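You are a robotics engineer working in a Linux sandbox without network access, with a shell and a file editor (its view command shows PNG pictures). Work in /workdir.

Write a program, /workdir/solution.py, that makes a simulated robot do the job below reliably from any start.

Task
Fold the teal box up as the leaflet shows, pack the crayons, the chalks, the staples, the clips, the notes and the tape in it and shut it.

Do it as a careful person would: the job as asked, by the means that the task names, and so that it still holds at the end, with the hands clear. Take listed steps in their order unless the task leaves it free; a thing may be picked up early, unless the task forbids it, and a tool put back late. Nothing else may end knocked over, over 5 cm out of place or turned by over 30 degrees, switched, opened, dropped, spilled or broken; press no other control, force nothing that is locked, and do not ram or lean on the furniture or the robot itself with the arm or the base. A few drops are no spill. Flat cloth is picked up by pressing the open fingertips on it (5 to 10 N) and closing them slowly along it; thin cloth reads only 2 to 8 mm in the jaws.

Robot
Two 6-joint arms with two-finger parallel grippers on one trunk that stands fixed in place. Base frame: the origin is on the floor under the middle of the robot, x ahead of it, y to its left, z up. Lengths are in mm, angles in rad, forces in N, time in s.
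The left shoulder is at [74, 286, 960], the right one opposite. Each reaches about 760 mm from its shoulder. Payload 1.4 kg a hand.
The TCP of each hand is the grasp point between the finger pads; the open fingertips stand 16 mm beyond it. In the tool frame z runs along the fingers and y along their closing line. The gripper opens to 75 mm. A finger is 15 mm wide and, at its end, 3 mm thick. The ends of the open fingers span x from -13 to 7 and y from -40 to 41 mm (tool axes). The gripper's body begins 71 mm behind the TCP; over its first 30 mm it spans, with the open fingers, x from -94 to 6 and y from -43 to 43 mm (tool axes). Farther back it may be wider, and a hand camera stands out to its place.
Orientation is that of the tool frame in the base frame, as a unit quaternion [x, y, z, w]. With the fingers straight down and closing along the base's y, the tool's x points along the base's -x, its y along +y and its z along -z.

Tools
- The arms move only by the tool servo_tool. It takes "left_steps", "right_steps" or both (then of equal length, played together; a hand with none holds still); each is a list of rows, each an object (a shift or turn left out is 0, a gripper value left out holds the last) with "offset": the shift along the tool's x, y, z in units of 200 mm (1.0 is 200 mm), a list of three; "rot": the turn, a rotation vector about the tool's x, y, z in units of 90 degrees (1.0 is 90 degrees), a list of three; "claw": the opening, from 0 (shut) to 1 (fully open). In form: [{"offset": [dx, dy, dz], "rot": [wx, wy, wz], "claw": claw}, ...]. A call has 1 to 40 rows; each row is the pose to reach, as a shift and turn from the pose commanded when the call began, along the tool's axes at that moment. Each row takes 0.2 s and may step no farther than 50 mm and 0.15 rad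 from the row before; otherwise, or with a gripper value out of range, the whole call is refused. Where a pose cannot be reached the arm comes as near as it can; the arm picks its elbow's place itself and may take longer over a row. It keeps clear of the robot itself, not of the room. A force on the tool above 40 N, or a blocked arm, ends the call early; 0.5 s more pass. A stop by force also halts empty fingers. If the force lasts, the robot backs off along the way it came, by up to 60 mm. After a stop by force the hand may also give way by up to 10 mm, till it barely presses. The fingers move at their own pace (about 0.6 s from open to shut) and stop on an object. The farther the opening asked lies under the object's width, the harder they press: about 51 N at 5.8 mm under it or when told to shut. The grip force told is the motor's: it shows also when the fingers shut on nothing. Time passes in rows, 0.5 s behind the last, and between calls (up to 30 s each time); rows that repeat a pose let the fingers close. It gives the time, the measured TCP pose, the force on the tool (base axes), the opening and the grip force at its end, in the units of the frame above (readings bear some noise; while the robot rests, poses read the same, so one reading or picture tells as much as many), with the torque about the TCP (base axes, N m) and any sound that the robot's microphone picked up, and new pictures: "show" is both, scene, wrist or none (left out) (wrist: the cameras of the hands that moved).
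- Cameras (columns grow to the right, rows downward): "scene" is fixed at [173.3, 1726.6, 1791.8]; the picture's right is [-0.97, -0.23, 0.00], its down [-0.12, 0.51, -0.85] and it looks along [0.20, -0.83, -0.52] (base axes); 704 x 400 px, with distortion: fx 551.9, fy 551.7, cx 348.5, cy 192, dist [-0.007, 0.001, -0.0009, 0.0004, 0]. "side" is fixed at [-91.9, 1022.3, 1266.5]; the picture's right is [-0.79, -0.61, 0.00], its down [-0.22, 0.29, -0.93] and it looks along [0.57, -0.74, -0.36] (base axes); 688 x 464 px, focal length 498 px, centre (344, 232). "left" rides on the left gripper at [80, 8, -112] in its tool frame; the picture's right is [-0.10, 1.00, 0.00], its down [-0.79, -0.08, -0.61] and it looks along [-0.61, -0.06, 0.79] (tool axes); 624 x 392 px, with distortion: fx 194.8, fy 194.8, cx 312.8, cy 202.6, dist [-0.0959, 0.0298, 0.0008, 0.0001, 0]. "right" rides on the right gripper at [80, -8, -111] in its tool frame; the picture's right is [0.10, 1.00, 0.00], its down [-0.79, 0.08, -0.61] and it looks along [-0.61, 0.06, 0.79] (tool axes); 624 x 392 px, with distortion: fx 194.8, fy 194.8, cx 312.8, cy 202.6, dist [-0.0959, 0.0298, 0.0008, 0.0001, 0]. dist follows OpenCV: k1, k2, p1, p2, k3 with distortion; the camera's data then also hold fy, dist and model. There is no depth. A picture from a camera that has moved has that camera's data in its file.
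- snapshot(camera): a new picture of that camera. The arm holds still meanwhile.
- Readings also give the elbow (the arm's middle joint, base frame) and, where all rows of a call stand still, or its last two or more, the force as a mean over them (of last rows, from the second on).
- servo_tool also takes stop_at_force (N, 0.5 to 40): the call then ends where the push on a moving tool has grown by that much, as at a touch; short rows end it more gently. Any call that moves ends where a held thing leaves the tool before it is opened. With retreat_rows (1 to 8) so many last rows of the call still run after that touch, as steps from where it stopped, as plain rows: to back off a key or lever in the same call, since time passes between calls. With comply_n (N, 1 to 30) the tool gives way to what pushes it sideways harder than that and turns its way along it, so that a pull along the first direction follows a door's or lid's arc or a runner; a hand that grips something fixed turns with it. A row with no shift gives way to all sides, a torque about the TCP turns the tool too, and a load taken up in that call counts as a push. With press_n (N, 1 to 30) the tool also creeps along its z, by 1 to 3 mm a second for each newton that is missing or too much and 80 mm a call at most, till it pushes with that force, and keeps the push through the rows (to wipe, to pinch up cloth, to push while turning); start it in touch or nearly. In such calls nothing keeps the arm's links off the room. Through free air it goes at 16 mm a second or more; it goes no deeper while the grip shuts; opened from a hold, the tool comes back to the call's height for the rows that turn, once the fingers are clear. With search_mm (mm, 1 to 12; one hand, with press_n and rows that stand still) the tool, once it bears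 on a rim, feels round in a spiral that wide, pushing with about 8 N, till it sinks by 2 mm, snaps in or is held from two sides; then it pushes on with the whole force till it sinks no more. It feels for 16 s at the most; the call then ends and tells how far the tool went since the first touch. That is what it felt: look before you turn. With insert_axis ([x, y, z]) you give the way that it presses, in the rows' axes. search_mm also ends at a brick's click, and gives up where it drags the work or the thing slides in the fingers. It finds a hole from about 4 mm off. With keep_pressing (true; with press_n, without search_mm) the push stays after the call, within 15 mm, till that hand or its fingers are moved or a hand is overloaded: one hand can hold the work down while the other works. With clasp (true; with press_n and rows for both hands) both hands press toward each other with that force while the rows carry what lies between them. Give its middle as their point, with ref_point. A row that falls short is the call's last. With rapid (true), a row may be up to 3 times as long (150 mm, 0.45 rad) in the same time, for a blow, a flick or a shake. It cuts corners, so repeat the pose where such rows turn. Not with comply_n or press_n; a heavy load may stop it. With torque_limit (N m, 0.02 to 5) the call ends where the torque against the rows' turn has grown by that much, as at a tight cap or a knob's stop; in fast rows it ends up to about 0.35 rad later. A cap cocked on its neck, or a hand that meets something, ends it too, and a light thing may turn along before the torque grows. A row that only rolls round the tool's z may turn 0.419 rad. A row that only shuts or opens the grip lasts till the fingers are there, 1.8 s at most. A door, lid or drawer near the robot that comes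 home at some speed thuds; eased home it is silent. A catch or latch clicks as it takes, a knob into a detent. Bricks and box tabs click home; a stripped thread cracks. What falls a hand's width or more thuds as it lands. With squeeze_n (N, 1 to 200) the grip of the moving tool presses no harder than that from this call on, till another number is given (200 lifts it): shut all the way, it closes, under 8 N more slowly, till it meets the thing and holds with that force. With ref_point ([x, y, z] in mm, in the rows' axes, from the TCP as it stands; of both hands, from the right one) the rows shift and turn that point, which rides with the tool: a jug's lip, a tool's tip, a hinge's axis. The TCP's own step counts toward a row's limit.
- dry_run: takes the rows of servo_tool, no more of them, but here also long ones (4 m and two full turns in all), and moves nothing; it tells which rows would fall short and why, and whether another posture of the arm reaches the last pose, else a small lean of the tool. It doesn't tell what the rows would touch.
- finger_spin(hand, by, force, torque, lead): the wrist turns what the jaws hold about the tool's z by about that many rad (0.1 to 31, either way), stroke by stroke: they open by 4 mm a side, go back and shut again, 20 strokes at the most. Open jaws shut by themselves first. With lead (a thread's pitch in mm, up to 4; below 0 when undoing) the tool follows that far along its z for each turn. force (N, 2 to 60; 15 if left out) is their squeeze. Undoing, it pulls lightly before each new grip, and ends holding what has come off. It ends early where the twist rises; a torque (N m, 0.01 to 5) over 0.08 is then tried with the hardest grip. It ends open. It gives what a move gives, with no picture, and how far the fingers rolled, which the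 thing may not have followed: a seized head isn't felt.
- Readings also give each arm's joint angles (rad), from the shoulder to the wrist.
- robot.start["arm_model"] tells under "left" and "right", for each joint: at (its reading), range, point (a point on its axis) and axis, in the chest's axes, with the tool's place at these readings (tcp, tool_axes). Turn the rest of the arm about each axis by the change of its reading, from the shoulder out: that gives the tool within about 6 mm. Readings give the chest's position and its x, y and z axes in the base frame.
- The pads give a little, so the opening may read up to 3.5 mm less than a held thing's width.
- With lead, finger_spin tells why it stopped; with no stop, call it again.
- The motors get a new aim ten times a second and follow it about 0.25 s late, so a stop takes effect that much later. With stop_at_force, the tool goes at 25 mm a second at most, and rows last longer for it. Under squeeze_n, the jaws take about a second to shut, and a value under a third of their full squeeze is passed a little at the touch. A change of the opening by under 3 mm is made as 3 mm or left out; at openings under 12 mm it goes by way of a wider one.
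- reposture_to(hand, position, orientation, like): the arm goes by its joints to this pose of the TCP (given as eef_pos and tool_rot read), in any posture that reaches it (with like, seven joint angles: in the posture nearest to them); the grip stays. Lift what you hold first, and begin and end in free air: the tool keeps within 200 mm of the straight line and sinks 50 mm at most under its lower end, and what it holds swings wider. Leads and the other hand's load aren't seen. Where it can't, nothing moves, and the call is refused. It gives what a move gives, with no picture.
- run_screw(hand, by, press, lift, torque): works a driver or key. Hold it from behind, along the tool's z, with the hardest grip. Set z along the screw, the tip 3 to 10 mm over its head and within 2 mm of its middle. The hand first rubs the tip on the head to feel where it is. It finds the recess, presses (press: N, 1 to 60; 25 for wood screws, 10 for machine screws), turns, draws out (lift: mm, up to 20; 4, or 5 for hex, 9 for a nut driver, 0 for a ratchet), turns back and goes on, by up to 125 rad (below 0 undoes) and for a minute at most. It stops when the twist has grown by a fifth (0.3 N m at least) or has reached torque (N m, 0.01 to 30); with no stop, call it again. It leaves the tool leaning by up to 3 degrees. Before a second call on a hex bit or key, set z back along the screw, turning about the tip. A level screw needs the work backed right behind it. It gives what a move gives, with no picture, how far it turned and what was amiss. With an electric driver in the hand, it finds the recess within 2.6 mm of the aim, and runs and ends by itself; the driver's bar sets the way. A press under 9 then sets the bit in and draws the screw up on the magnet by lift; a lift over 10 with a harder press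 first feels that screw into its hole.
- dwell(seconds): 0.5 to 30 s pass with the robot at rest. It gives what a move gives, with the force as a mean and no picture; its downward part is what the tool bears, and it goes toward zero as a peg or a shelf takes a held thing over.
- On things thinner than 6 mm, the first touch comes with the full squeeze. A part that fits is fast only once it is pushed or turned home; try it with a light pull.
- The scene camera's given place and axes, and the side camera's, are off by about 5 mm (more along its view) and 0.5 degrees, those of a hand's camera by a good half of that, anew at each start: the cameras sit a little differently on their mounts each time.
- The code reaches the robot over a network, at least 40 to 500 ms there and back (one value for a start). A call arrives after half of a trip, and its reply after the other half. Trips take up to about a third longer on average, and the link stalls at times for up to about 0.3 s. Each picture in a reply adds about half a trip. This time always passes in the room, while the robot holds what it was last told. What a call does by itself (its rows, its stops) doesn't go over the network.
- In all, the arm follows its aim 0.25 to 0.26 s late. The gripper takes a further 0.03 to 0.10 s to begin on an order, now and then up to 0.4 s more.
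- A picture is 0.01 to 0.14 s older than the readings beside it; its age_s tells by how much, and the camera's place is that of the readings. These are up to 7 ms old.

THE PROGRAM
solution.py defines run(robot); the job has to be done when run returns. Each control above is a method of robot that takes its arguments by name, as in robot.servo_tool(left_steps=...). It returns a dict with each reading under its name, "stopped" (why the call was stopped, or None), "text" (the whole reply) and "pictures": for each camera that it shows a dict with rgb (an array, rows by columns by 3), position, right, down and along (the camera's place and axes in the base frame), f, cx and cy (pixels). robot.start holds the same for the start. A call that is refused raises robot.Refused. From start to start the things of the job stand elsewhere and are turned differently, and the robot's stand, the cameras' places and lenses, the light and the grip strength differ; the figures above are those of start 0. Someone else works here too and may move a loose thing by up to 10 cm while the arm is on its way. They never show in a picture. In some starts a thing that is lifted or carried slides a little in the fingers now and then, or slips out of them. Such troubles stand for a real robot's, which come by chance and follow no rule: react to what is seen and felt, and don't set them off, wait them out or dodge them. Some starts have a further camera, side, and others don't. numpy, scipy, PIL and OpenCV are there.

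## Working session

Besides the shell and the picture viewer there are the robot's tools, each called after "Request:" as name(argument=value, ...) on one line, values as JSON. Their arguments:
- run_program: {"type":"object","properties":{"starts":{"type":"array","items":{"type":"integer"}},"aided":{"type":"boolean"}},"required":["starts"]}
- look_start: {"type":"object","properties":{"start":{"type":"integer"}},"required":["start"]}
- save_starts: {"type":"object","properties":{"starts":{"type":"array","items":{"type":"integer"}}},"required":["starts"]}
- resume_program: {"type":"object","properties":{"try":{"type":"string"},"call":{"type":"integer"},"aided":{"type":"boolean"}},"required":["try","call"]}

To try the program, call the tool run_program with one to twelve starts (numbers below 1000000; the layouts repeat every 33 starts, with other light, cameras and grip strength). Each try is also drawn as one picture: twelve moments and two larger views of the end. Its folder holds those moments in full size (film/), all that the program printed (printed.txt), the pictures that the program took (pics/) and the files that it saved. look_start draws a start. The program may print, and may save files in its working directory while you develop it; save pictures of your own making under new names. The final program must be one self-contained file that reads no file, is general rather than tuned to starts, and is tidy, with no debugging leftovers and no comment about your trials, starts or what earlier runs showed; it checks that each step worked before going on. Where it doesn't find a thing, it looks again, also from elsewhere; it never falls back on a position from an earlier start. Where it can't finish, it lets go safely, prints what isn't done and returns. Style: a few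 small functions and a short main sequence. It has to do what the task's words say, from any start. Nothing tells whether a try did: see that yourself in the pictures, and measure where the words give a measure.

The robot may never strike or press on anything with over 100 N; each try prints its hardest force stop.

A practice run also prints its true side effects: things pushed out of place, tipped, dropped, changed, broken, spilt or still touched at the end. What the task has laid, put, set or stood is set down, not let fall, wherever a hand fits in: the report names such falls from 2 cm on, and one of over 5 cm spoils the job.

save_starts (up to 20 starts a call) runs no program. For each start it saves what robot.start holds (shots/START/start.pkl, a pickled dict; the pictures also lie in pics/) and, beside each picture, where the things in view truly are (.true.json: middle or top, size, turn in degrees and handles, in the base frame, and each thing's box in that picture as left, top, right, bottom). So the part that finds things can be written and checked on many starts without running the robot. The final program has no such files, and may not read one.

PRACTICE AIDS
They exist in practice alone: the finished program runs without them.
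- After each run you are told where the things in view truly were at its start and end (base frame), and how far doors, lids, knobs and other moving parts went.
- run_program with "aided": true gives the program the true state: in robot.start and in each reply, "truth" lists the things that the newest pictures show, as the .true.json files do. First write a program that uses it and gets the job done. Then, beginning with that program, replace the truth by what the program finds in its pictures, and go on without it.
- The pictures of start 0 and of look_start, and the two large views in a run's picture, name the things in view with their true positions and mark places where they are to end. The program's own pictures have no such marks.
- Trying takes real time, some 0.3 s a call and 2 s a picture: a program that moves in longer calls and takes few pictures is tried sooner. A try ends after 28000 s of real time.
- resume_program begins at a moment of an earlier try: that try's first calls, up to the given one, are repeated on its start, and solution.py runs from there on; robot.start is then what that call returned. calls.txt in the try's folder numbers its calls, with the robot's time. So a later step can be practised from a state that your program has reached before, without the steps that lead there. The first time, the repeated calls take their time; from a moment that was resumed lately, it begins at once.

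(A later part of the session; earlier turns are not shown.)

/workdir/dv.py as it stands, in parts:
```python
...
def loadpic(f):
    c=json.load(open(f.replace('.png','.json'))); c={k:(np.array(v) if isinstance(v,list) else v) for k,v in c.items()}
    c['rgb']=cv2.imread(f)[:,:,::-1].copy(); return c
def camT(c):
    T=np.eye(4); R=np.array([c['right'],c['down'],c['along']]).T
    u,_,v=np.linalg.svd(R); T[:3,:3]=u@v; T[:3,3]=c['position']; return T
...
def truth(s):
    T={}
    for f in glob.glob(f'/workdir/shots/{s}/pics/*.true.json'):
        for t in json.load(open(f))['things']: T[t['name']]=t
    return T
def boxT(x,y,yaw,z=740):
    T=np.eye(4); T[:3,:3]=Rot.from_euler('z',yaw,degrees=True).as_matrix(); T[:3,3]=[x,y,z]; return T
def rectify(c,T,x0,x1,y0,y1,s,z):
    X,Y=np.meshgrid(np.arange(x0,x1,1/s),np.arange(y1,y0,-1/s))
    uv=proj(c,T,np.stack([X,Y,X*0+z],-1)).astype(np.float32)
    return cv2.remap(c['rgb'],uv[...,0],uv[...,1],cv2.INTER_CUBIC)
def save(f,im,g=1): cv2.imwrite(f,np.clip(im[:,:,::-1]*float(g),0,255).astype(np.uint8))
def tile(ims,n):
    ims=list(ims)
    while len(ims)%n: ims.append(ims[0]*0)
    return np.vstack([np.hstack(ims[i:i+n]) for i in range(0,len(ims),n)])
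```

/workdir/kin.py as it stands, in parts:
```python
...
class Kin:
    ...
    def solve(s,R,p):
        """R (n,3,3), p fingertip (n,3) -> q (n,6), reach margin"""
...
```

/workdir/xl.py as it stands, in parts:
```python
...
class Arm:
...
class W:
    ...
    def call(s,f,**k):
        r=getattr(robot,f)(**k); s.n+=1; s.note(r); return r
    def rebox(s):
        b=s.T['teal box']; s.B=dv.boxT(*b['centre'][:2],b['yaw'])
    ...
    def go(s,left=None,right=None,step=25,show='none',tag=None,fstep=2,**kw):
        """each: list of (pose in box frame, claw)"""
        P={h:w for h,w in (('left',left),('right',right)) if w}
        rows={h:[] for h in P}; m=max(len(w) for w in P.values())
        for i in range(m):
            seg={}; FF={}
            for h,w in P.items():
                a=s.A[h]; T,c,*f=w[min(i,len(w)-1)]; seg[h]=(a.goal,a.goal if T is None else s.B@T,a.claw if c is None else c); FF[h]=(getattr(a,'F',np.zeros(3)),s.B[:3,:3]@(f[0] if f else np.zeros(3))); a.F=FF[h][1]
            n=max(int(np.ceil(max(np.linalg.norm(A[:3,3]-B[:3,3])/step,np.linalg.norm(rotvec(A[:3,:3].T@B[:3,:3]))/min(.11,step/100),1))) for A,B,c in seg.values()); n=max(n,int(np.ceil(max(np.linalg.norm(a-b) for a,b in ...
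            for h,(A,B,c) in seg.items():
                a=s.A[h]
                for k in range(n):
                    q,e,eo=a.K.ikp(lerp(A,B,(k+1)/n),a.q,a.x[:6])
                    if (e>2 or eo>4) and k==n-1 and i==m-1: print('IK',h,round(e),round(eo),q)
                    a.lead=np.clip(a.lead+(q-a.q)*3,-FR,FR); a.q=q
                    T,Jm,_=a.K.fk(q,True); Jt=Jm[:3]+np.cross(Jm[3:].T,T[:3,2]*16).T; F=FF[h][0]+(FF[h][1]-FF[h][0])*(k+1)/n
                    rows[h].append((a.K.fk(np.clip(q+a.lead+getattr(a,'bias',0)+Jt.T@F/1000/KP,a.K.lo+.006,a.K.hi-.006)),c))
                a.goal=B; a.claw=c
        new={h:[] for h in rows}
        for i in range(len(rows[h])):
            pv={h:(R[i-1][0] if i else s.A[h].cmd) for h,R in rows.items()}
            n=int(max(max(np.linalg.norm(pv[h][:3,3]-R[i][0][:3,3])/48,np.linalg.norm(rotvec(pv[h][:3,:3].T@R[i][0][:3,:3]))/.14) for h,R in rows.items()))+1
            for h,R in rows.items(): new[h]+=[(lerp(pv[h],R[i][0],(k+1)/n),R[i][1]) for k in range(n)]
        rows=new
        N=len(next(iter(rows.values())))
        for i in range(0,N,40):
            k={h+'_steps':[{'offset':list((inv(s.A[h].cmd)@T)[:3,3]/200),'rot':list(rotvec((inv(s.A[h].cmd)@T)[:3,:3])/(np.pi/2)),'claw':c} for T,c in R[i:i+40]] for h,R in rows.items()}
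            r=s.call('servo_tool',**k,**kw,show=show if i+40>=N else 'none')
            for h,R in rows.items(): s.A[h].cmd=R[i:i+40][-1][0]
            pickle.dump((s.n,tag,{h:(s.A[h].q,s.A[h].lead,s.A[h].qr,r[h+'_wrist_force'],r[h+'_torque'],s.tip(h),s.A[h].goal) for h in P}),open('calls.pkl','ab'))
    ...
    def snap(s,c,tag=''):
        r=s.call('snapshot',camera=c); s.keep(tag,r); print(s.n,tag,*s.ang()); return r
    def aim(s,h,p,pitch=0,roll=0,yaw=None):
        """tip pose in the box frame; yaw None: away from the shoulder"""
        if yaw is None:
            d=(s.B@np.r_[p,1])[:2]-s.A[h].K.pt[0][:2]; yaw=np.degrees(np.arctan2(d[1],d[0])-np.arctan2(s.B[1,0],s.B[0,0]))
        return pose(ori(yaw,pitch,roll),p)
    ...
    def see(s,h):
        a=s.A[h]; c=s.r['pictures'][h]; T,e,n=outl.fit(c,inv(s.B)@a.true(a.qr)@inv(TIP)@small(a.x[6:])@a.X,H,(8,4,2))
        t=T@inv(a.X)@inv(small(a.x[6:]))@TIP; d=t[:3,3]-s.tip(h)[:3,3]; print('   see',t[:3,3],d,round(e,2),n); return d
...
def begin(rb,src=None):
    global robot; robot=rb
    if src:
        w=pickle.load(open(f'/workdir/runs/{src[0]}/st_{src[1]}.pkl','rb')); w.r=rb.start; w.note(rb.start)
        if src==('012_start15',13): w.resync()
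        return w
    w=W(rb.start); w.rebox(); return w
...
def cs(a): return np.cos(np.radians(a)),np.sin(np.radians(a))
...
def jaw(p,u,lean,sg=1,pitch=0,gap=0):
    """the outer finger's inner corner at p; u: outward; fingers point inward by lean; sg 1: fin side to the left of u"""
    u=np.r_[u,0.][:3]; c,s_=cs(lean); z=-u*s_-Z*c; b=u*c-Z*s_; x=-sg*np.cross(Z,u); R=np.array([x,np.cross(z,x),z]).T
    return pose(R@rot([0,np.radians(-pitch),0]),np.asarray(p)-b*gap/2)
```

Request:
resume_program(try="runs/019_start15", call=30, aided=true)

```text
start 15: the program ran to its end; ended at 84 s after 5 calls; force stops 0; side effects: pack is still touched; picture: runs/020_start15/film.png
truly, at the start (base frame, mm): teal box middle [409.0, 184.0, 741.0], turned -99.0 degrees; crayons middle [448.0, -168.0, 761.0], turned 40.0 degrees; teal box inside top [410.0, 183.0, 743.0], turned -99.0 degrees; chalks middle [532.0, -97.0, 761.0], turned 40.0 degrees; staples middle [504.0, -235.0, 760.0], turned 40.0 degrees; clips middle [589.0, -165.0, 761.0], turned 40.0 degrees; notes middle [561.0, -303.0, 761.0], turned 40.0 degrees; tape middle [645.0, -232.0, 761.0], turned 40.0 degrees; teal box right front ear middle [290.0, 73.0, 741.0], turned to -0.0 degrees (shut 90.0, open 0.0); teal box right side middle [387.0, 56.0, 741.0], turned to 0.0 degrees (shut 90.0, open 0.0); teal box front wall middle [313.0, 200.0, 741.0], turned to -0.0 degrees (shut 90.0, open 0.0); teal box wall top middle [288.0, 204.0, 741.0], turned to -0.0 degrees (shut 90.0, open 0.0); teal box inner wall middle [263.0, 208.0, 741.0], turned to -0.0 degrees (shut 90.0, open 0.0); teal box right back ear middle [482.0, 41.0, 741.0], turned to 0.0 degrees (shut 90.0, open 0.0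); teal box back wall middle [504.0, 168.0, 741.0], turned to -0.0 degrees (shut 90.0, open 0.0); teal box left front ear middle [332.0, 327.0, 741.0], turned to -0.0 degrees (shut 90.0, open 0.0)
truly, at the end (base frame, mm): teal box middle [435.0, 178.0, 741.0], turned -99.0 degrees; crayons middle [448.0, -168.0, 761.0], turned 40.0 degrees; teal box inside top [436.0, 178.0, 743.0], turned -99.0 degrees; chalks middle [532.0, -97.0, 761.0], turned 40.0 degrees; staples middle [504.0, -235.0, 760.0], turned 40.0 degrees; clips middle [589.0, -165.0, 761.0], turned 40.0 degrees; notes middle [561.0, -303.0, 761.0], turned 40.0 degrees; tape middle [645.0, -232.0, 761.0], turned 40.0 degrees; teal box front wall middle [339.0, 194.0, 742.0], turned to 0.0 degrees (shut 90.0, open 0.0); teal box left front ear middle [358.0, 322.0, 742.0], turned to 0.0 degrees (shut 90.0, open 0.0); teal box wall top middle [314.0, 198.0, 742.0], turned to -0.0 degrees (shut 90.0, open 0.0); teal box inner wall middle [289.0, 202.0, 742.0], turned to -0.0 degrees (shut 90.0, open 0.0); teal box right side middle [414.0, 51.0, 742.0], turned to 0.1 degrees (shut 90.0, open 0.0); teal box right front ear middle [316.0, 67.0, 742.0], turned to 0.0 degrees (shut 90.0, open 0.0); teal box back wall middle [530.0, 163.0, 741.0], turned to 0.0 degrees (shut 90.0, open 0.0); teal box left side middle [456.0, 306.0, 742.0], turned to 0.0 degrees (shut 90.0, open 0.0)
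truly, parts that move: teal box right front ear turns from 90 (shut) to 0 (open) degrees: -0 at the start, -0 to -0 on the way, 0 at the end; teal box right side turns from 90 (shut) to 0 (open) degrees: 0 at the start, 0 to 0.1 on the way, 0.1 at the end; teal box front wall turns from 90 (shut) to 0 (open) degrees: -0 at the start, -0 to -0 on the way, 0 at the end; teal box wall top turns from 90 (shut) to 0 (open) degrees: -0 at the start, -0 to -0 on the way, -0 at the end; teal box inner wall turns from 90 (shut) to 0 (open) degrees: -0 at the start, -0 to -0 on the way, -0 at the end; teal box right back ear turns from 90 (shut) to 0 (open) degrees: 0 at the start, 0 to 0 on the way, 0 at the end; teal box back wall turns from 90 (shut) to 0 (open) degrees: -0 at the start, -0 to -0 on the way, 0 at the end; teal box left front ear turns from 90 (shut) to 0 (open) degrees: -0 at the start, -0 to 9.7 on the way, 0 at the end
31 down l [-130.  -123.8    4.8] F[ 1.5 -2.8  5.9] o22.3
32 push l [-131.  -116.5    5.8] F[ 0.1 -3.  -0.1] o22.3 {} [([434.0, 179.0, 741.0], -99.0, 0)]
33 lift0 l [-132.  -113.4   16.9] F[ 0.5 -3.  -2.1] o22.3 {'left front ear': 10} [([435.0, 178.0, 741.0], -99.0, 0)]
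34 lift l [-138.5  -84.9   53.3] F[-0.5 -0.3 -1.9] o22.3 {} [([435.0, 178.0, 741.0], -99.0, 0)]
35 off l [-129.7 -125.4   53. ] F[-1.2  2.8 -1.4] o22.3 {} [([435.0, 178.0, 741.0], -99.0, 0)]
```

```bash
cd /workdir; cat > solution.py <<'E'
import sys; sys.path.insert(0,'/workdir')
from xl import *
def run(robot):
    w=begin(robot,('018_start15',18))
    w.go(right=[(w.aim('right',(300,-60,150),15),0)])
    u=np.array([-1.,0,0]); d=np.zeros(3); hg=np.array([-106.5,0,1.5])
    def G(lean,gap,up=0): return jaw(np.array([-97,-20,3+up])-d,u,lean,-1,0,-gap)
    for S,P,rapid in ((16,12,0),(24,18,0),(11,10,0),(20,16,1)):
        w.go(left=[(G(3,60,50),.8),(G(3,60,12),.8),(G(3,60,10),.8),(G(3,60,10),.8)],show='wrist'); w.rebox(); d[:]=w.see('left'); d[2]=0
        w.go(left=[(G(3,60,4),.8),(G(3,60),.8),(G(3,60),.8,(0,0,-P))],step=4,tag='down',show='wrist'); w.see('left')
        w.go(left=[(G(3,56),0,(0,0,-P)),(G(3,55),0,(0,0,-P))]+[(G(3,55),0,(0,0,-P))]*4,squeeze_n=S,tag='sq',show='wrist')
        r=w.go(left=[(G(l,54),0,(0,0,-P)) for l in ((-4,-11,-18,-25,-32,-39) if not rapid else (-39,))],step=25,tag=f'rot',show='wrist',**({'rapid':True} if rapid else {})); print(w.B[:3,:3].T@r['left_torque']*1000)
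        if w.T['left side']['now']>10: break
        w.go(left=[(G(-39,54),0),(G(-30,54,40),0)],tag='off',show='wrist',fstep=4); w.rebox()
E
python3 - <<'E'
s=open('/workdir/xl.py').read()
s=s.replace("/min(.11,step/100),1)))","/(.36 if kw.get('rapid') else min(.125,step/100)),1)))").replace("[:3,:3]))/.14) for","[:3,:3]))/(.42 if kw.get('rapid') else .14)) for")
open('/workdir/xl.py','w').write(s)
E
```

```text
(no output)
```

Request:
resume_program(try="runs/018_start15", call=18, aided=true)

```text
start 15: the program ran to its end; ended at 80 s after 10 calls; force stops 0; side effects: pack left side is still touched; picture: runs/021_start15/film.png
truly, at the start (base frame, mm): teal box middle [409.0, 184.0, 741.0], turned -99.0 degrees; crayons middle [448.0, -168.0, 761.0], turned 40.0 degrees; teal box inside top [410.0, 183.0, 743.0], turned -99.0 degrees; chalks middle [532.0, -97.0, 761.0], turned 40.0 degrees; staples middle [504.0, -235.0, 760.0], turned 40.0 degrees; clips middle [589.0, -165.0, 761.0], turned 40.0 degrees; notes middle [561.0, -303.0, 761.0], turned 40.0 degrees; tape middle [645.0, -232.0, 761.0], turned 40.0 degrees; teal box right front ear middle [290.0, 73.0, 741.0], turned to -0.0 degrees (shut 90.0, open 0.0); teal box right side middle [387.0, 56.0, 741.0], turned to 0.0 degrees (shut 90.0, open 0.0); teal box front wall middle [313.0, 200.0, 741.0], turned to -0.0 degrees (shut 90.0, open 0.0); teal box wall top middle [288.0, 204.0, 741.0], turned to -0.0 degrees (shut 90.0, open 0.0); teal box inner wall middle [263.0, 208.0, 741.0], turned to -0.0 degrees (shut 90.0, open 0.0); teal box right back ear middle [482.0, 41.0, 741.0], turned to 0.0 degrees (shut 90.0, open 0.0); teal box back wall middle [504.0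, 168.0, 741.0], turned to -0.0 degrees (shut 90.0, open 0.0); teal box left front ear middle [332.0, 327.0, 741.0], turned to -0.0 degrees (shut 90.0, open 0.0)
truly, at the end (base frame, mm): teal box middle [433.0, 176.0, 741.0], turned -98.0 degrees; crayons middle [448.0, -168.0, 761.0], turned 40.0 degrees; teal box inside top [435.0, 175.0, 743.0], turned -98.0 degrees; chalks middle [532.0, -97.0, 761.0], turned 40.0 degrees; staples middle [504.0, -235.0, 760.0], turned 40.0 degrees; clips middle [589.0, -165.0, 761.0], turned 40.0 degrees; notes middle [561.0, -303.0, 761.0], turned 40.0 degrees; tape middle [645.0, -232.0, 761.0], turned 40.0 degrees; teal box left side middle [451.0, 298.0, 756.0], turned to 41.2 degrees (shut 90.0, open 0.0); teal box left front ear middle [352.0, 312.0, 756.0], turned to 0.3 degrees (shut 90.0, open 0.0); teal box left back ear middle [546.0, 284.0, 756.0], turned to 0.4 degrees (shut 90.0, open 0.0); teal box front wall middle [337.0, 190.0, 742.0], turned to 0.3 degrees (shut 90.0, open 0.0); teal box wall top middle [311.0, 193.0, 742.0], turned to -0.0 degrees (shut 90.0, open 0.0); teal box back wall middle [529.0, 162.0, 741.0], turned to 0.1 degrees (shut 90.0, open 0.0); teal box inner wall middle [286.0, 197.0, 742.0], turned to -0.0 degrees (shut 90.0, open 0.0); teal box left lid wing middle [639.0, 266.0, 742.0], turned to 0.1 degrees (shut 90.0, open 0.0)
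truly, parts that move: teal box right front ear turns from 90 (shut) to 0 (open) degrees: -0 at the start, -0 to 0.1 on the way, 0.1 at the end; teal box right side turns from 90 (shut) to 0 (open) degrees: 0 at the start, 0 to 0.1 on the way, 0.1 at the end; teal box front wall turns from 90 (shut) to 0 (open) degrees: -0 at the start, -0 to 0.3 on the way, 0.3 at the end; teal box wall top turns from 90 (shut) to 0 (open) degrees: -0 at the start, -0 to -0 on the way, -0 at the end; teal box inner wall turns from 90 (shut) to 0 (open) degrees: -0 at the start, -0 to -0 on the way, -0 at the end; teal box right back ear turns from 90 (shut) to 0 (open) degrees: 0 at the start, 0 to 0.1 on the way, 0.1 at the end; teal box back wall turns from 90 (shut) to 0 (open) degrees: -0 at the start, -0 to 0.1 on the way, 0.1 at the end; teal box left front ear turns from 90 (shut) to 0 (open) degrees: -0 at the start, -0 to 0.3 on the way, 0.3 at the end
   see [-128.1  -40.    15.9] [0.6 3.2 4.1] 0.08 122
21 down l [-127.   -18.8   -1.4] F[ 1.2  0.9 11.3] o60.1 {} [([434.0, 179.0, 741.0], -98.0, 0)]
   see [-126.3  -16.     3.1] [0.7 2.7 4.5] 0.06 106
22 sq l [-128.9  -18.3   -0.5] F[-2.7  2.7 10.7] o45.6 {'left side': 1} [([434.0, 178.0, 741.0], -99.0, 0)]
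23 rot l [-112.   -22.2    7.3] F[-1.7  0.1  7.9] o23.9 {} [([433.0, 176.0, 741.0], -98.0, 0)]
[-90.5  -2.6 -50. ]
24 off l [-120.6  -24.3   57.1] F[ 0.4  1.8 -1.8] o0.0 {} [([433.0, 178.0, 741.0], -98.0, 0)]
   see [-125.   -19.7   13.7] [1.8 2.9 1.7] 0.12 117
26 down l [-128.6  -24.9   -2.7] F[ 0.5  2.6 17.8] o60.1 {} [([433.0, 178.0, 741.0], -98.0, 0)]
   see [-126.1  -20.2    4.1] [2.5 4.7 6.9] 0.09 108
27 sq l [-128.8  -23.6   -2.5] F[-2.3 -0.7 15.7] o41.5 {'left side': 1} [([433.0, 176.0, 742.0], -98.0, 0)]
28 rot l [-118.7  -23.5   12.6] F[-3.6 -1.4 17.6] o38.4 {'left side': 41} [([433.0, 176.0, 741.0], -98.0, 0)]
[ -62.8 -271.4   50. ]
```

```bash
cd /workdir; python3 - <<'E'
import cv2,numpy as np
ims=[cv2.resize(cv2.imread(f'runs/021_start15/k_0{n}_left.png')[110:260,220:400],None,fx=3,fy=3,interpolation=cv2.INTER_CUBIC) for n in (21,22,23,26,27,28)]
cv2.imwrite('v/a.png',np.vstack([np.hstack(ims[:3]),np.hstack(ims[3:])]))
E
cat > solution.py <<'E'
import sys; sys.path.insert(0,'/workdir')
from xl import *
def run(robot):
    w=begin(robot,('021_start15',28))
    u=np.array([-1.,0,0]); d=np.array([1.8,2.9,0]); hg=np.array([-106.5,0,1.5])
    def G(lean,gap,up=0): return jaw(np.array([-103,-20,3+up])-d,u,lean,-1,0,-gap)
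    w.go(left=[(G(-32,45),0,(0,0,-10)),(G(-22,45),0,(0,0,-5))],tag='back',show='wrist',fstep=4)
    w.go(left=[(G(-22,45,2),.75),(G(-22,45,40),.75),(G(0,45,70),.4)],tag='off',show='wrist',squeeze_n=200); w.rebox()
    def K(a,r): c,s=cs(a); return jaw(hg+r*(c*u+s*Z)-d,u,90-a,-1)
    for top in (60,90,110,130,145):
        a0=w.T['left side']['now']
        if a0<12: break
        b=max(a0,33)
        w.go(left=[(K(b,75),.4),(K(b,45),.4),(K(b,14),.4),(K(b,14),0),(K(b,14),0),(K(b,14),0)],tag='pinch',show='wrist')
        r=w.go(left=[(K(a,14),0,(0,0,-6)) for a in np.linspace(b,top,8)],tag=f'fold{top}',show='wrist'); print(w.B[:3,:3].T@r['left_torque']*1000)
        w.go(left=[(K(a,14),0,(0,0,-3)) for a in np.linspace(top,top-20,3)]+[(K(top-20,14),.5)]*3+[(K(top-20,60),.5)],tag=f'rel{top}',show='wrist'); w.rebox()
    w.call('dwell',seconds=30); w.snap('left','later')
E
```

```text
(no output)
```

View /workdir/v/a.png

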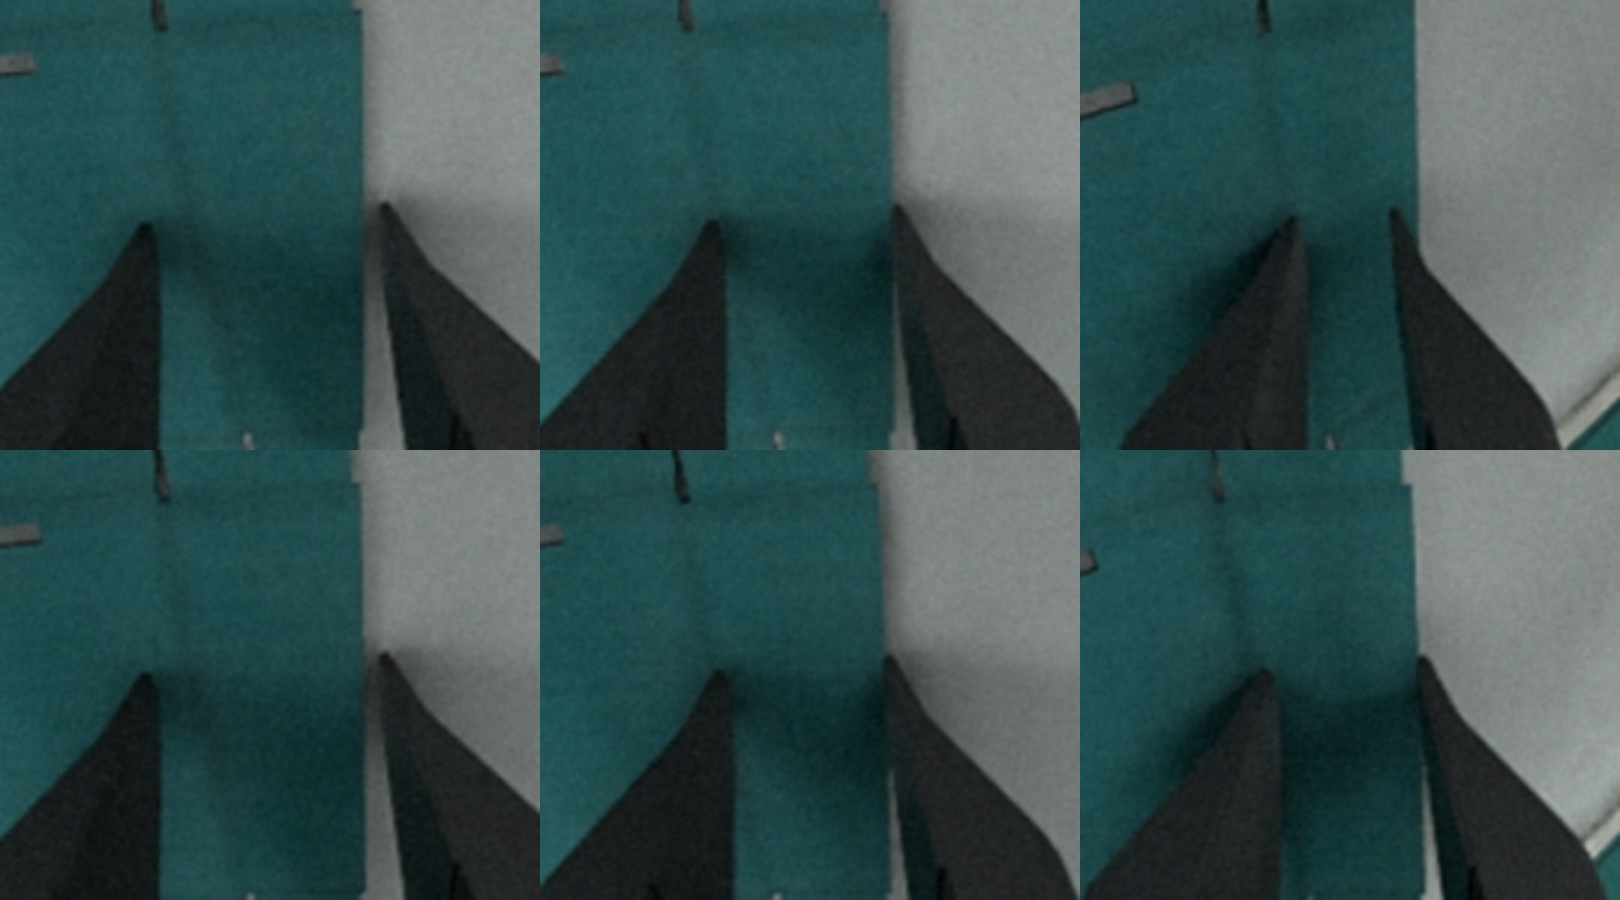

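Request:
resume_program(try="runs/021_start15", call=28, aided=true)

```text
start 15: the program ran to its end; ended at 175 s after 19 calls; force stops 0; side effects: none; picture: runs/022_start15/film.png
truly, at the start (base frame, mm): teal box middle [409.0, 184.0, 741.0], turned -99.0 degrees; crayons middle [448.0, -168.0, 761.0], turned 40.0 degrees; teal box inside top [410.0, 183.0, 743.0], turned -99.0 degrees; chalks middle [532.0, -97.0, 761.0], turned 40.0 degrees; staples middle [504.0, -235.0, 760.0], turned 40.0 degrees; clips middle [589.0, -165.0, 761.0], turned 40.0 degrees; notes middle [561.0, -303.0, 761.0], turned 40.0 degrees; tape middle [645.0, -232.0, 761.0], turned 40.0 degrees; teal box right front ear middle [290.0, 73.0, 741.0], turned to -0.0 degrees (shut 90.0, open 0.0); teal box right side middle [387.0, 56.0, 741.0], turned to 0.0 degrees (shut 90.0, open 0.0); teal box front wall middle [313.0, 200.0, 741.0], turned to -0.0 degrees (shut 90.0, open 0.0); teal box wall top middle [288.0, 204.0, 741.0], turned to -0.0 degrees (shut 90.0, open 0.0); teal box inner wall middle [263.0, 208.0, 741.0], turned to -0.0 degrees (shut 90.0, open 0.0); teal box right back ear middle [482.0, 41.0, 741.0], turned to 0.0 degrees (shut 90.0, open 0.0); teal box back wall middle [504.0, 168.0, 741.0], turned to -0.0 degrees (shut 90.0, open 0.0); teal box left front ear middle [332.0, 327.0, 741.0], turned to -0.0 degrees (shut 90.0, open 0.0)
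truly, at the end (base frame, mm): teal box middle [423.0, 112.0, 742.0], turned -95.0 degrees; crayons middle [448.0, -168.0, 761.0], turned 40.0 degrees; teal box inside top [425.0, 112.0, 743.0], turned -95.0 degrees; chalks middle [532.0, -97.0, 761.0], turned 40.0 degrees; staples middle [504.0, -235.0, 760.0], turned 40.0 degrees; clips middle [589.0, -165.0, 761.0], turned 40.0 degrees; notes middle [561.0, -303.0, 761.0], turned 40.0 degrees; tape middle [645.0, -232.0, 761.0], turned 40.0 degrees; teal box left side middle [433.0, 224.0, 764.0], turned to 76.6 degrees (shut 90.0, open 0.0); teal box left back ear middle [529.0, 216.0, 763.0], turned to -1.1 degrees (shut 90.0, open 0.0); teal box left front ear middle [334.0, 233.0, 763.0], turned to -1.0 degrees (shut 90.0, open 0.0); teal box back wall middle [520.0, 104.0, 742.0], turned to -0.0 degrees (shut 90.0, open 0.0); teal box front wall middle [327.0, 121.0, 742.0], turned to 0.1 degrees (shut 90.0, open 0.0); teal box wall top middle [301.0, 123.0, 742.0], turned to -0.0 degrees (shut 90.0, open 0.0); teal box inner wall middle [276.0, 125.0, 742.0], turned to -0.0 degrees (shut 90.0, open 0.0); teal box right front ear middle [313.0, -8.0, 742.0], turned to 0.4 degrees (shut 90.0, open 0.0)
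truly, parts that move: teal box right front ear turns from 90 (shut) to 0 (open) degrees: -0 at the start, -0 to 0.4 on the way, 0.4 at the end; teal box right side turns from 90 (shut) to 0 (open) degrees: 0 at the start, 0 to 0.1 on the way, 0.1 at the end; teal box front wall turns from 90 (shut) to 0 (open) degrees: -0 at the start, -0 to 0.5 on the way, 0.1 at the end; teal box wall top turns from 90 (shut) to 0 (open) degrees: -0 at the start, -0 to -0 on the way, -0 at the end; teal box inner wall turns from 90 (shut) to 0 (open) degrees: -0 at the start, -0 to -0 on the way, -0 at the end; teal box right back ear turns from 90 (shut) to 0 (open) degrees: 0 at the start, 0 to 0.1 on the way, 0.1 at the end; teal box back wall turns from 90 (shut) to 0 (open) degrees: -0 at the start, -0.2 to 0.1 on the way, -0 at the end; teal box left front ear turns from 90 (shut) to 0 (open) degrees: -0 at the start, -4.7 to 0.3 on the way, -1 at the end
29 back l [-121.   -24.     5.4] F[0.9 2.5 0.4] o0.0 {'left side': 13} [([432.0, 178.0, 741.0], -99.0, 0)]
30 off l [-127.   -22.9   73.9] F[ 0.2  1.5 -1.4] o30.1 {'left side': 13} [([435.0, 164.0, 741.0], -96.0, 0)]
31 pinch l [-119.7   -1.8   16.3] F[ 0.7 -0.5  0.6] o1.9 {'left side': 32} [([434.0, 148.0, 742.0], -95.0, 0)]
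32 fold60 l [-110.2   -1.9   23.8] F[-3.1  4.4  8.4] o1.9 {'left side': 56} [([434.0, 147.0, 741.0], -94.0, 0)]
[-419.8 -406.1  -10. ]
33 rel60 l [-154.9   -2.7   40.6] F[ 0.7 -0.   0.8] o38.1 {'left side': 26} [([431.0, 145.0, 741.0], -95.0, 0)]
34 pinch l [-121.7   -3.5   11.7] F[-1.4  0.8  0. ] o2.2 {'left side': 33} [([430.0, 140.0, 742.0], -95.0, 0)]
35 fold90 l [-103.    -1.2   20.3] F[-0.6  3.2  9.4] o2.2 {'left side': 88} [([430.0, 140.0, 741.0], -95.0, 0)]
[-254.2 -192.9  120. ]
36 rel90 l [-129.2   -3.4   57.9] F[-0.1  1.7 -0.8] o37.2 {'left side': 44} [([428.0, 139.0, 741.0], -95.0, 0)]
37 pinch l [-119.6   -3.9   10.6] F[-0.8 -1.  -0.1] o2.2 {'left side': 44} [([428.0, 139.0, 742.0], -95.0, 0)]
38 fold110 l [-99.3  -3.3  13.8] F[ 0.1 -1.1  7.9] o2.2 {'left side': 109} [([428.0, 138.0, 741.0], -95.0, 0)]
[-310.1 -127.5  100. ]
39 rel110 l [-109.    -3.6   61. ] F[ 0.4 -2.1 -2. ] o37.2 {'left side': 56} [([426.0, 133.0, 742.0], -95.0, 0)]
40 pinch l [-116.3   -3.7   13.2] F[-0.5  1.1  1.6] o2.2 {'left side': 56} [([425.0, 133.0, 742.0], -95.0, 0)]
41 fold130 l [-94.6  -5.2  10.8] F[-1.  -3.3  7.2] o2.2 {'left side': 129} [([425.0, 133.0, 741.0], -95.0, 0)]
[-14.7 -61.5  50. ]
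42 rel130 l [-87.9  -3.3  57.9] F[-1.5 -0.6 -1.5] o37.2 {'left side': 68} [([424.0, 124.0, 742.0], -95.0, 0)]
43 pinch l [-112.8   -5.5   12.6] F[ 0.7 -0.7  1.6] o2.2 {'left side': 68} [([423.0, 124.0, 742.0], -95.0, 0)]
44 fold145 l [-92.2  -6.7   8.2] F[-3.  -4.7  8.9] o2.5 {'left side': 140, 'left front ear': -5, 'left back ear': -5} [([426.0, 123.0, 741.0], -94.0, 0)]
[ -91.9 -670.6  130. ]
45 rel145 l [-73.9  -3.7  50.4] F[-1.1  0.3 -0.7] o37.2 {'left side': 77, 'left back ear': -1, 'left front ear': -1} [([423.0, 112.0, 742.0], -95.0, 0)]
47 later {'left side': 77, 'left back ear': -1, 'left front ear': -1} [([423.0, 112.0, 742.0], -95.0, 0)]
```

```bash
cd /workdir
cat > lay2.py <<'E'
from dv import *
import sys
ims=[]
for s in map(int,sys.argv[1:]):
    T=truth(s); 
    c=loadpic(f'shots/{s}/pics/000_scene.png')
    W=np.linalg.inv(boxT(0,0,-90))
    im=np.ascontiguousarray(rectify(c,W@camT(c),-900,500,0,1100,.26,0))
    im=np.clip(im*(130/np.percentile(im,80)),0,255).astype(np.uint8)
    P=lambda x,y:(int((900-y)*.26),int((1100-x)*.26))
    for x in range(100,1100,100): cv2.line(im,P(x,900),P(x,880),(255,0,0))
    cv2.circle(im,P(60,300),4,(255,0,0),-1); cv2.circle(im,P(60,-300),4,(255,0,0),-1)
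    cv2.putText(im,str(s),(3,14),0,.5,(255,255,0),1); ims.append(im)
save('v/a.png',tile(ims,5))
E
python3 - <<'E'
from dv import *
names={}
for s in range(33):
    for k,t in truth(s).items():
        if not k.startswith('teal'): names.setdefault(k,[]).append(s)
        if 'leaf' in k: print(s,t['centre'],t['yaw'],t['size'])
print({k:len(v) for k,v in names.items()})
E
python3 lay2.py 0 1 2 3 4 5 7 8 9 10 12 13 14 17 20 25 26 27 28 31
```

```text
{'crayons': 33, 'chalks': 33, 'staples': 33, 'clips': 33, 'notes': 33, 'tape': 33, 'order board': 11, 'yellow t-shirt': 5}
```

View /workdir/v/a.png

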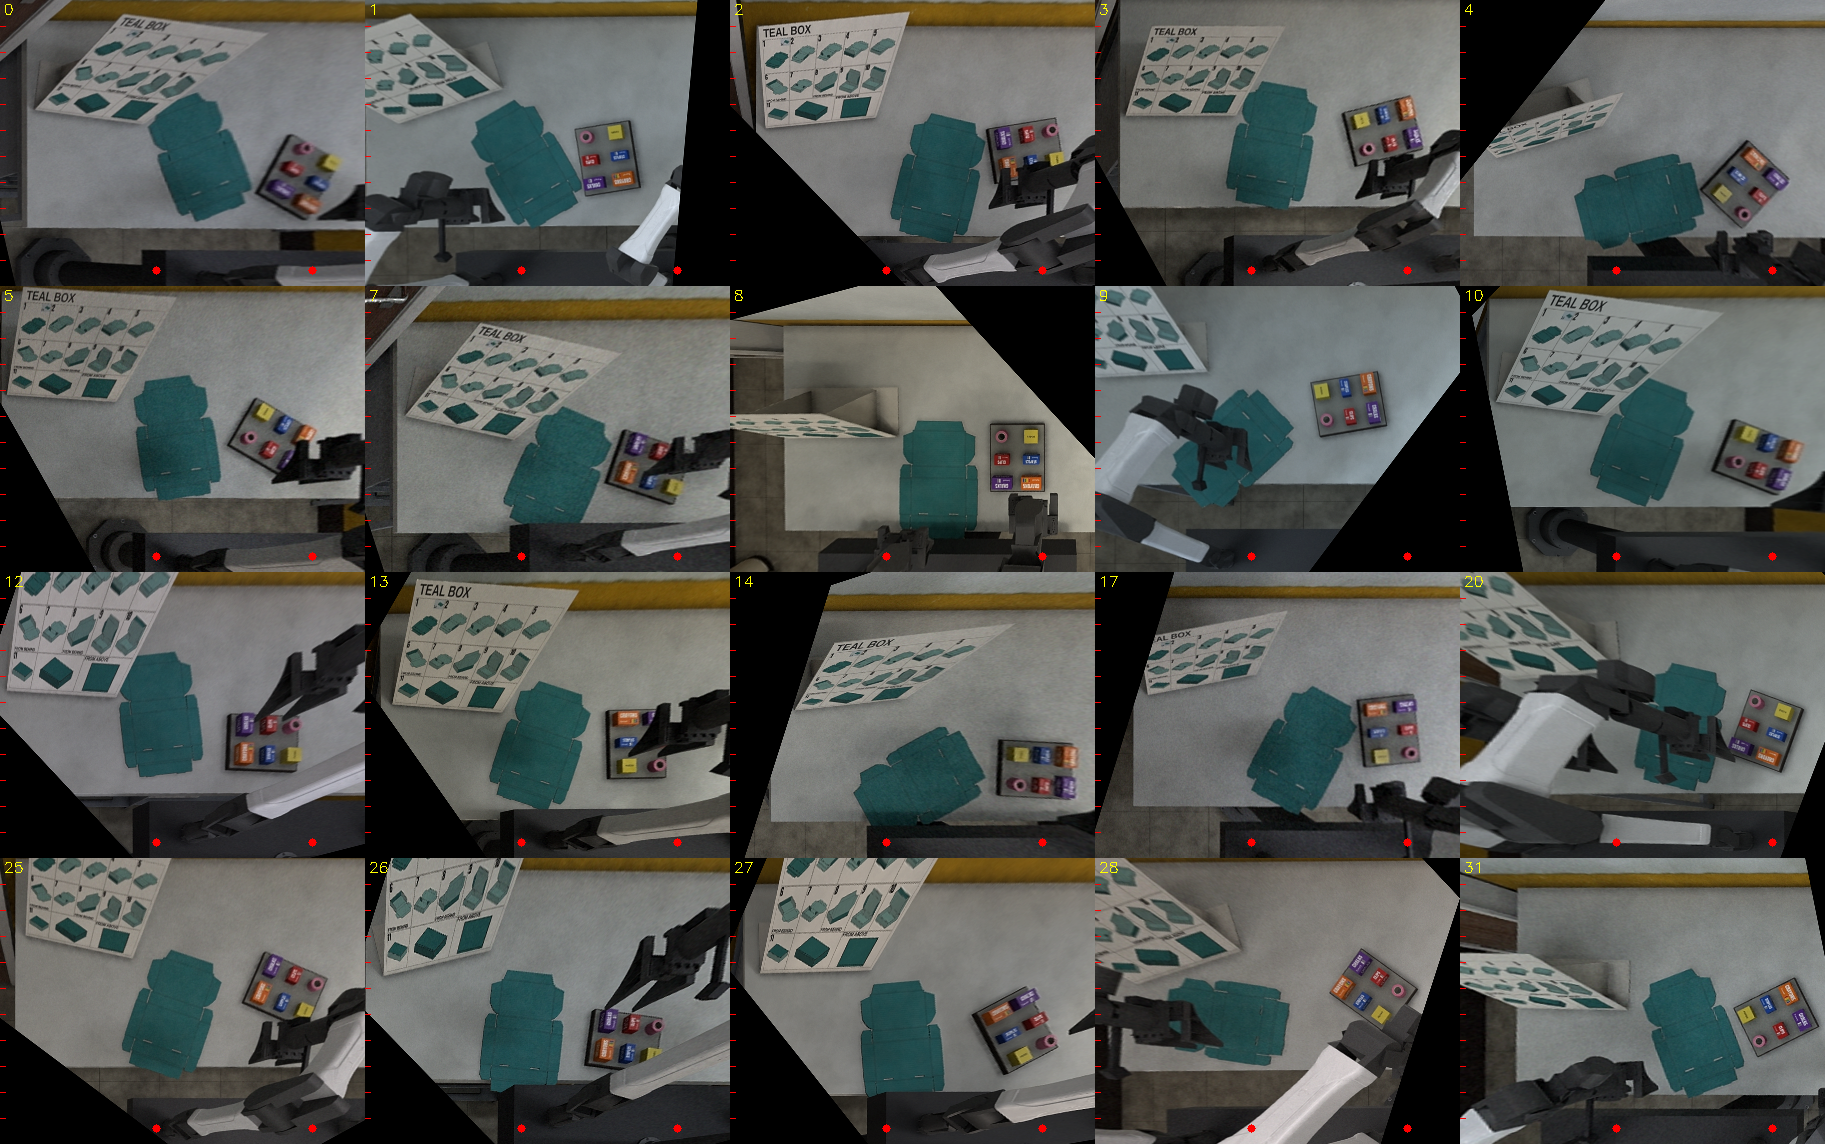

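```bash
cd /workdir; cat > feas.py <<'E'
from xl import *
st=pickle.load(open('shots/15/start.pkl','rb'))
def hull(g):
    P=[]
    for s in (1,-1):
        P+=[(x,s*(g/2+20),-60) for x in (-70,6)]+[(x,s*43,z) for x in (-94,6) for z in (-71,-101)]+[(x,s*30,z) for x in (60,105) for z in (-95,-135)]+[(x,s*38,z) for x in (-80,-8) for z in (-130,-200)]
    return np.array(P,float)-[0,0,16]
def test(a,B,pts,u,leans):
    best=None
    for p in pts:
      for sg in (1,-1):
        for pitch in sorted(range(-40,51,5),key=abs):
            T=np.array([B@jaw(p,u,l,sg,pitch,-50) for l in leans]); q,c=a.K.solve(T[:,:3,:3],T[:,:3,3])
            if (q<a.K.lo+.08).any() or (q>a.K.hi-.08).any() or c.max()>.95: continue
            P=np.einsum('nij,kj->nki',T[:,:3,:3],hull(50))+T[:,None,:3,3]
            if P[...,2].min()<748 or ((P[...,0]<140)&(P[...,2]>835)&(P[...,2]<960)).any(): continue
            if best is None or abs(pitch)<abs(best): best=pitch
            break
    return best
ops={'lside':([(-97,y,3) for y in (-30,30)],(-1,0)),'rside':([(97,y,3) for y in (-30,30)],(1,0)),'lwing':([(-93,180,3)],(-1,0)),'rwing':([(93,180,3)],(1,0)),'inner':([(x,-112,3) for x in (-20,20,88)],(0,-1)),'tuck':([(x,248,3) for x in (-60,60)],(0,1))}
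for h in ('left','right'):
  a=Arm(st,h)
  for x,y in ((300,130),(300,280),(360,200),(410,130),(410,280),(480,230)):
    for yaw in ((-120,-105,-90,-75,-60,-30,0) if h=='left' else (-105,-90,-75)):
        B=dv.boxT(x,y,yaw); print(h,x,y,f'{yaw:5d}',*[f"{k}:{str(test(a,B,*v,(3,-15,-30,-45))):4s}" for k,v in ops.items() if h=='left' or k=='inner'])
E
python3 feas.py
```

```text
left 300 130  -120 lside:0    rside:0    lwing:0    rwing:5    inner:-30  tuck:None
left 300 130  -105 lside:0    rside:0    lwing:5    rwing:10   inner:None tuck:None
left 300 130   -90 lside:0    rside:0    lwing:5    rwing:10   inner:None tuck:-5  
left 300 130   -75 lside:0    rside:0    lwing:5    rwing:10   inner:None tuck:0   
left 300 130   -60 lside:0    rside:0    lwing:0    rwing:5    inner:0    tuck:0   
left 300 130   -30 lside:-15  rside:0    lwing:0    rwing:0    inner:0    tuck:0   
left 300 130     0 lside:None rside:0    lwing:None rwing:0    inner:0    tuck:0   
left 300 280  -120 lside:0    rside:0    lwing:0    rwing:0    inner:-30  tuck:0   
left 300 280  -105 lside:0    rside:0    lwing:0    rwing:0    inner:None tuck:0   
left 300 280   -90 lside:0    rside:0    lwing:0    rwing:0    inner:None tuck:0   
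left 300 280   -75 lside:0    rside:0    lwing:0    rwing:0    inner:-25  tuck:0   
left 300 280   -60 lside:0    rside:0    lwing:0    rwing:0    inner:0    tuck:0   
left 300 280   -30 lside:-15  rside:0    lwing:0    rwing:0    inner:0    tuck:0   
left 300 280     0 lside:None rside:0    lwing:None rwing:0    inner:0    tuck:0   
left 360 200  -120 lside:0    rside:0    lwing:10   rwing:5    inner:0    tuck:None
left 360 200  -105 lside:0    rside:0    lwing:10   rwing:10   inner:0    tuck:None
left 360 200   -90 lside:0    rside:0    lwing:10   rwing:15   inner:0    tuck:None
left 360 200   -75 lside:0    rside:0    lwing:5    rwing:15   inner:0    tuck:None
left 360 200   -60 lside:0    rside:0    lwing:10   rwing:15   inner:0    tuck:0   
left 360 200   -30 lside:0    rside:0    lwing:5    rwing:0    inner:0    tuck:0   
left 360 200     0 lside:0    rside:0    lwing:0    rwing:0    inner:0    tuck:0   
left 410 130  -120 lside:0    rside:0    lwing:25   rwing:25   inner:0    tuck:None
left 410 130  -105 lside:0    rside:0    lwing:20   rwing:30   inner:0    tuck:None
left 410 130   -90 lside:0    rside:0    lwing:25   rwing:35   inner:0    tuck:None
left 410 130   -75 lside:0    rside:0    lwing:25   rwing:35   inner:0    tuck:None
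left 410 130   -60 lside:0    rside:0    lwing:25   rwing:40   inner:0    tuck:-15 
left 410 130   -30 lside:-10  rside:0    lwing:-20  rwing:-15  inner:0    tuck:0   
left 410 130     0 lside:0    rside:0    lwing:0    rwing:0    inner:0    tuck:0   
left 410 280  -120 lside:0    rside:0    lwing:25   rwing:15   inner:0    tuck:None
left 410 280  -105 lside:0    rside:0    lwing:20   rwing:15   inner:0    tuck:None
left 410 280   -90 lside:0    rside:0    lwing:15   rwing:20   inner:0    tuck:None
left 410 280   -75 lside:0    rside:0    lwing:15   rwing:20   inner:0    tuck:None
left 410 280   -60 lside:0    rside:0    lwing:15   rwing:25   inner:0    tuck:None
left 410 280   -30 lside:0    rside:0    lwing:15   rwing:25   inner:0    tuck:5   
left 410 280     0 lside:0    rside:0    lwing:5    rwing:0    inner:0    tuck:0   
left 480 230  -120 lside:0    rside:0    lwing:40   rwing:30   inner:-10  tuck:None
left 480 230  -105 lside:0    rside:0    lwing:35   rwing:30   inner:None tuck:None
left 480 230   -90 lside:0    rside:0    lwing:30   rwing:35   inner:-20  tuck:None
left 480 230   -75 lside:0    rside:0    lwing:30   rwing:40   inner:-5   tuck:None
left 480 230   -60 lside:0    rside:5    lwing:30   rwing:None inner:5    tuck:None
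left 480 230   -30 lside:-15  rside:None lwing:35   rwing:None inner:0    tuck:20  
left 480 230     0 lside:None rside:None lwing:None rwing:None inner:0    tuck:0   
right 300 130  -105 inner:None
right 300 130   -90 inner:None
right 300 130   -75 inner:None
right 300 280  -105 inner:None
right 300 280   -90 inner:None
right 300 280   -75 inner:None
right 360 200  -105 inner:25  
right 360 200   -90 inner:15  
right 360 200   -75 inner:35  
right 410 130  -105 inner:5   
right 410 130   -90 inner:20  
right 410 130   -75 inner:-30 
right 410 280  -105 inner:30  
right 410 280   -90 inner:40  
right 410 280   -75 inner:None
right 480 230  -105 inner:35  
right 480 230   -90 inner:None
right 480 230   -75 inner:None
```

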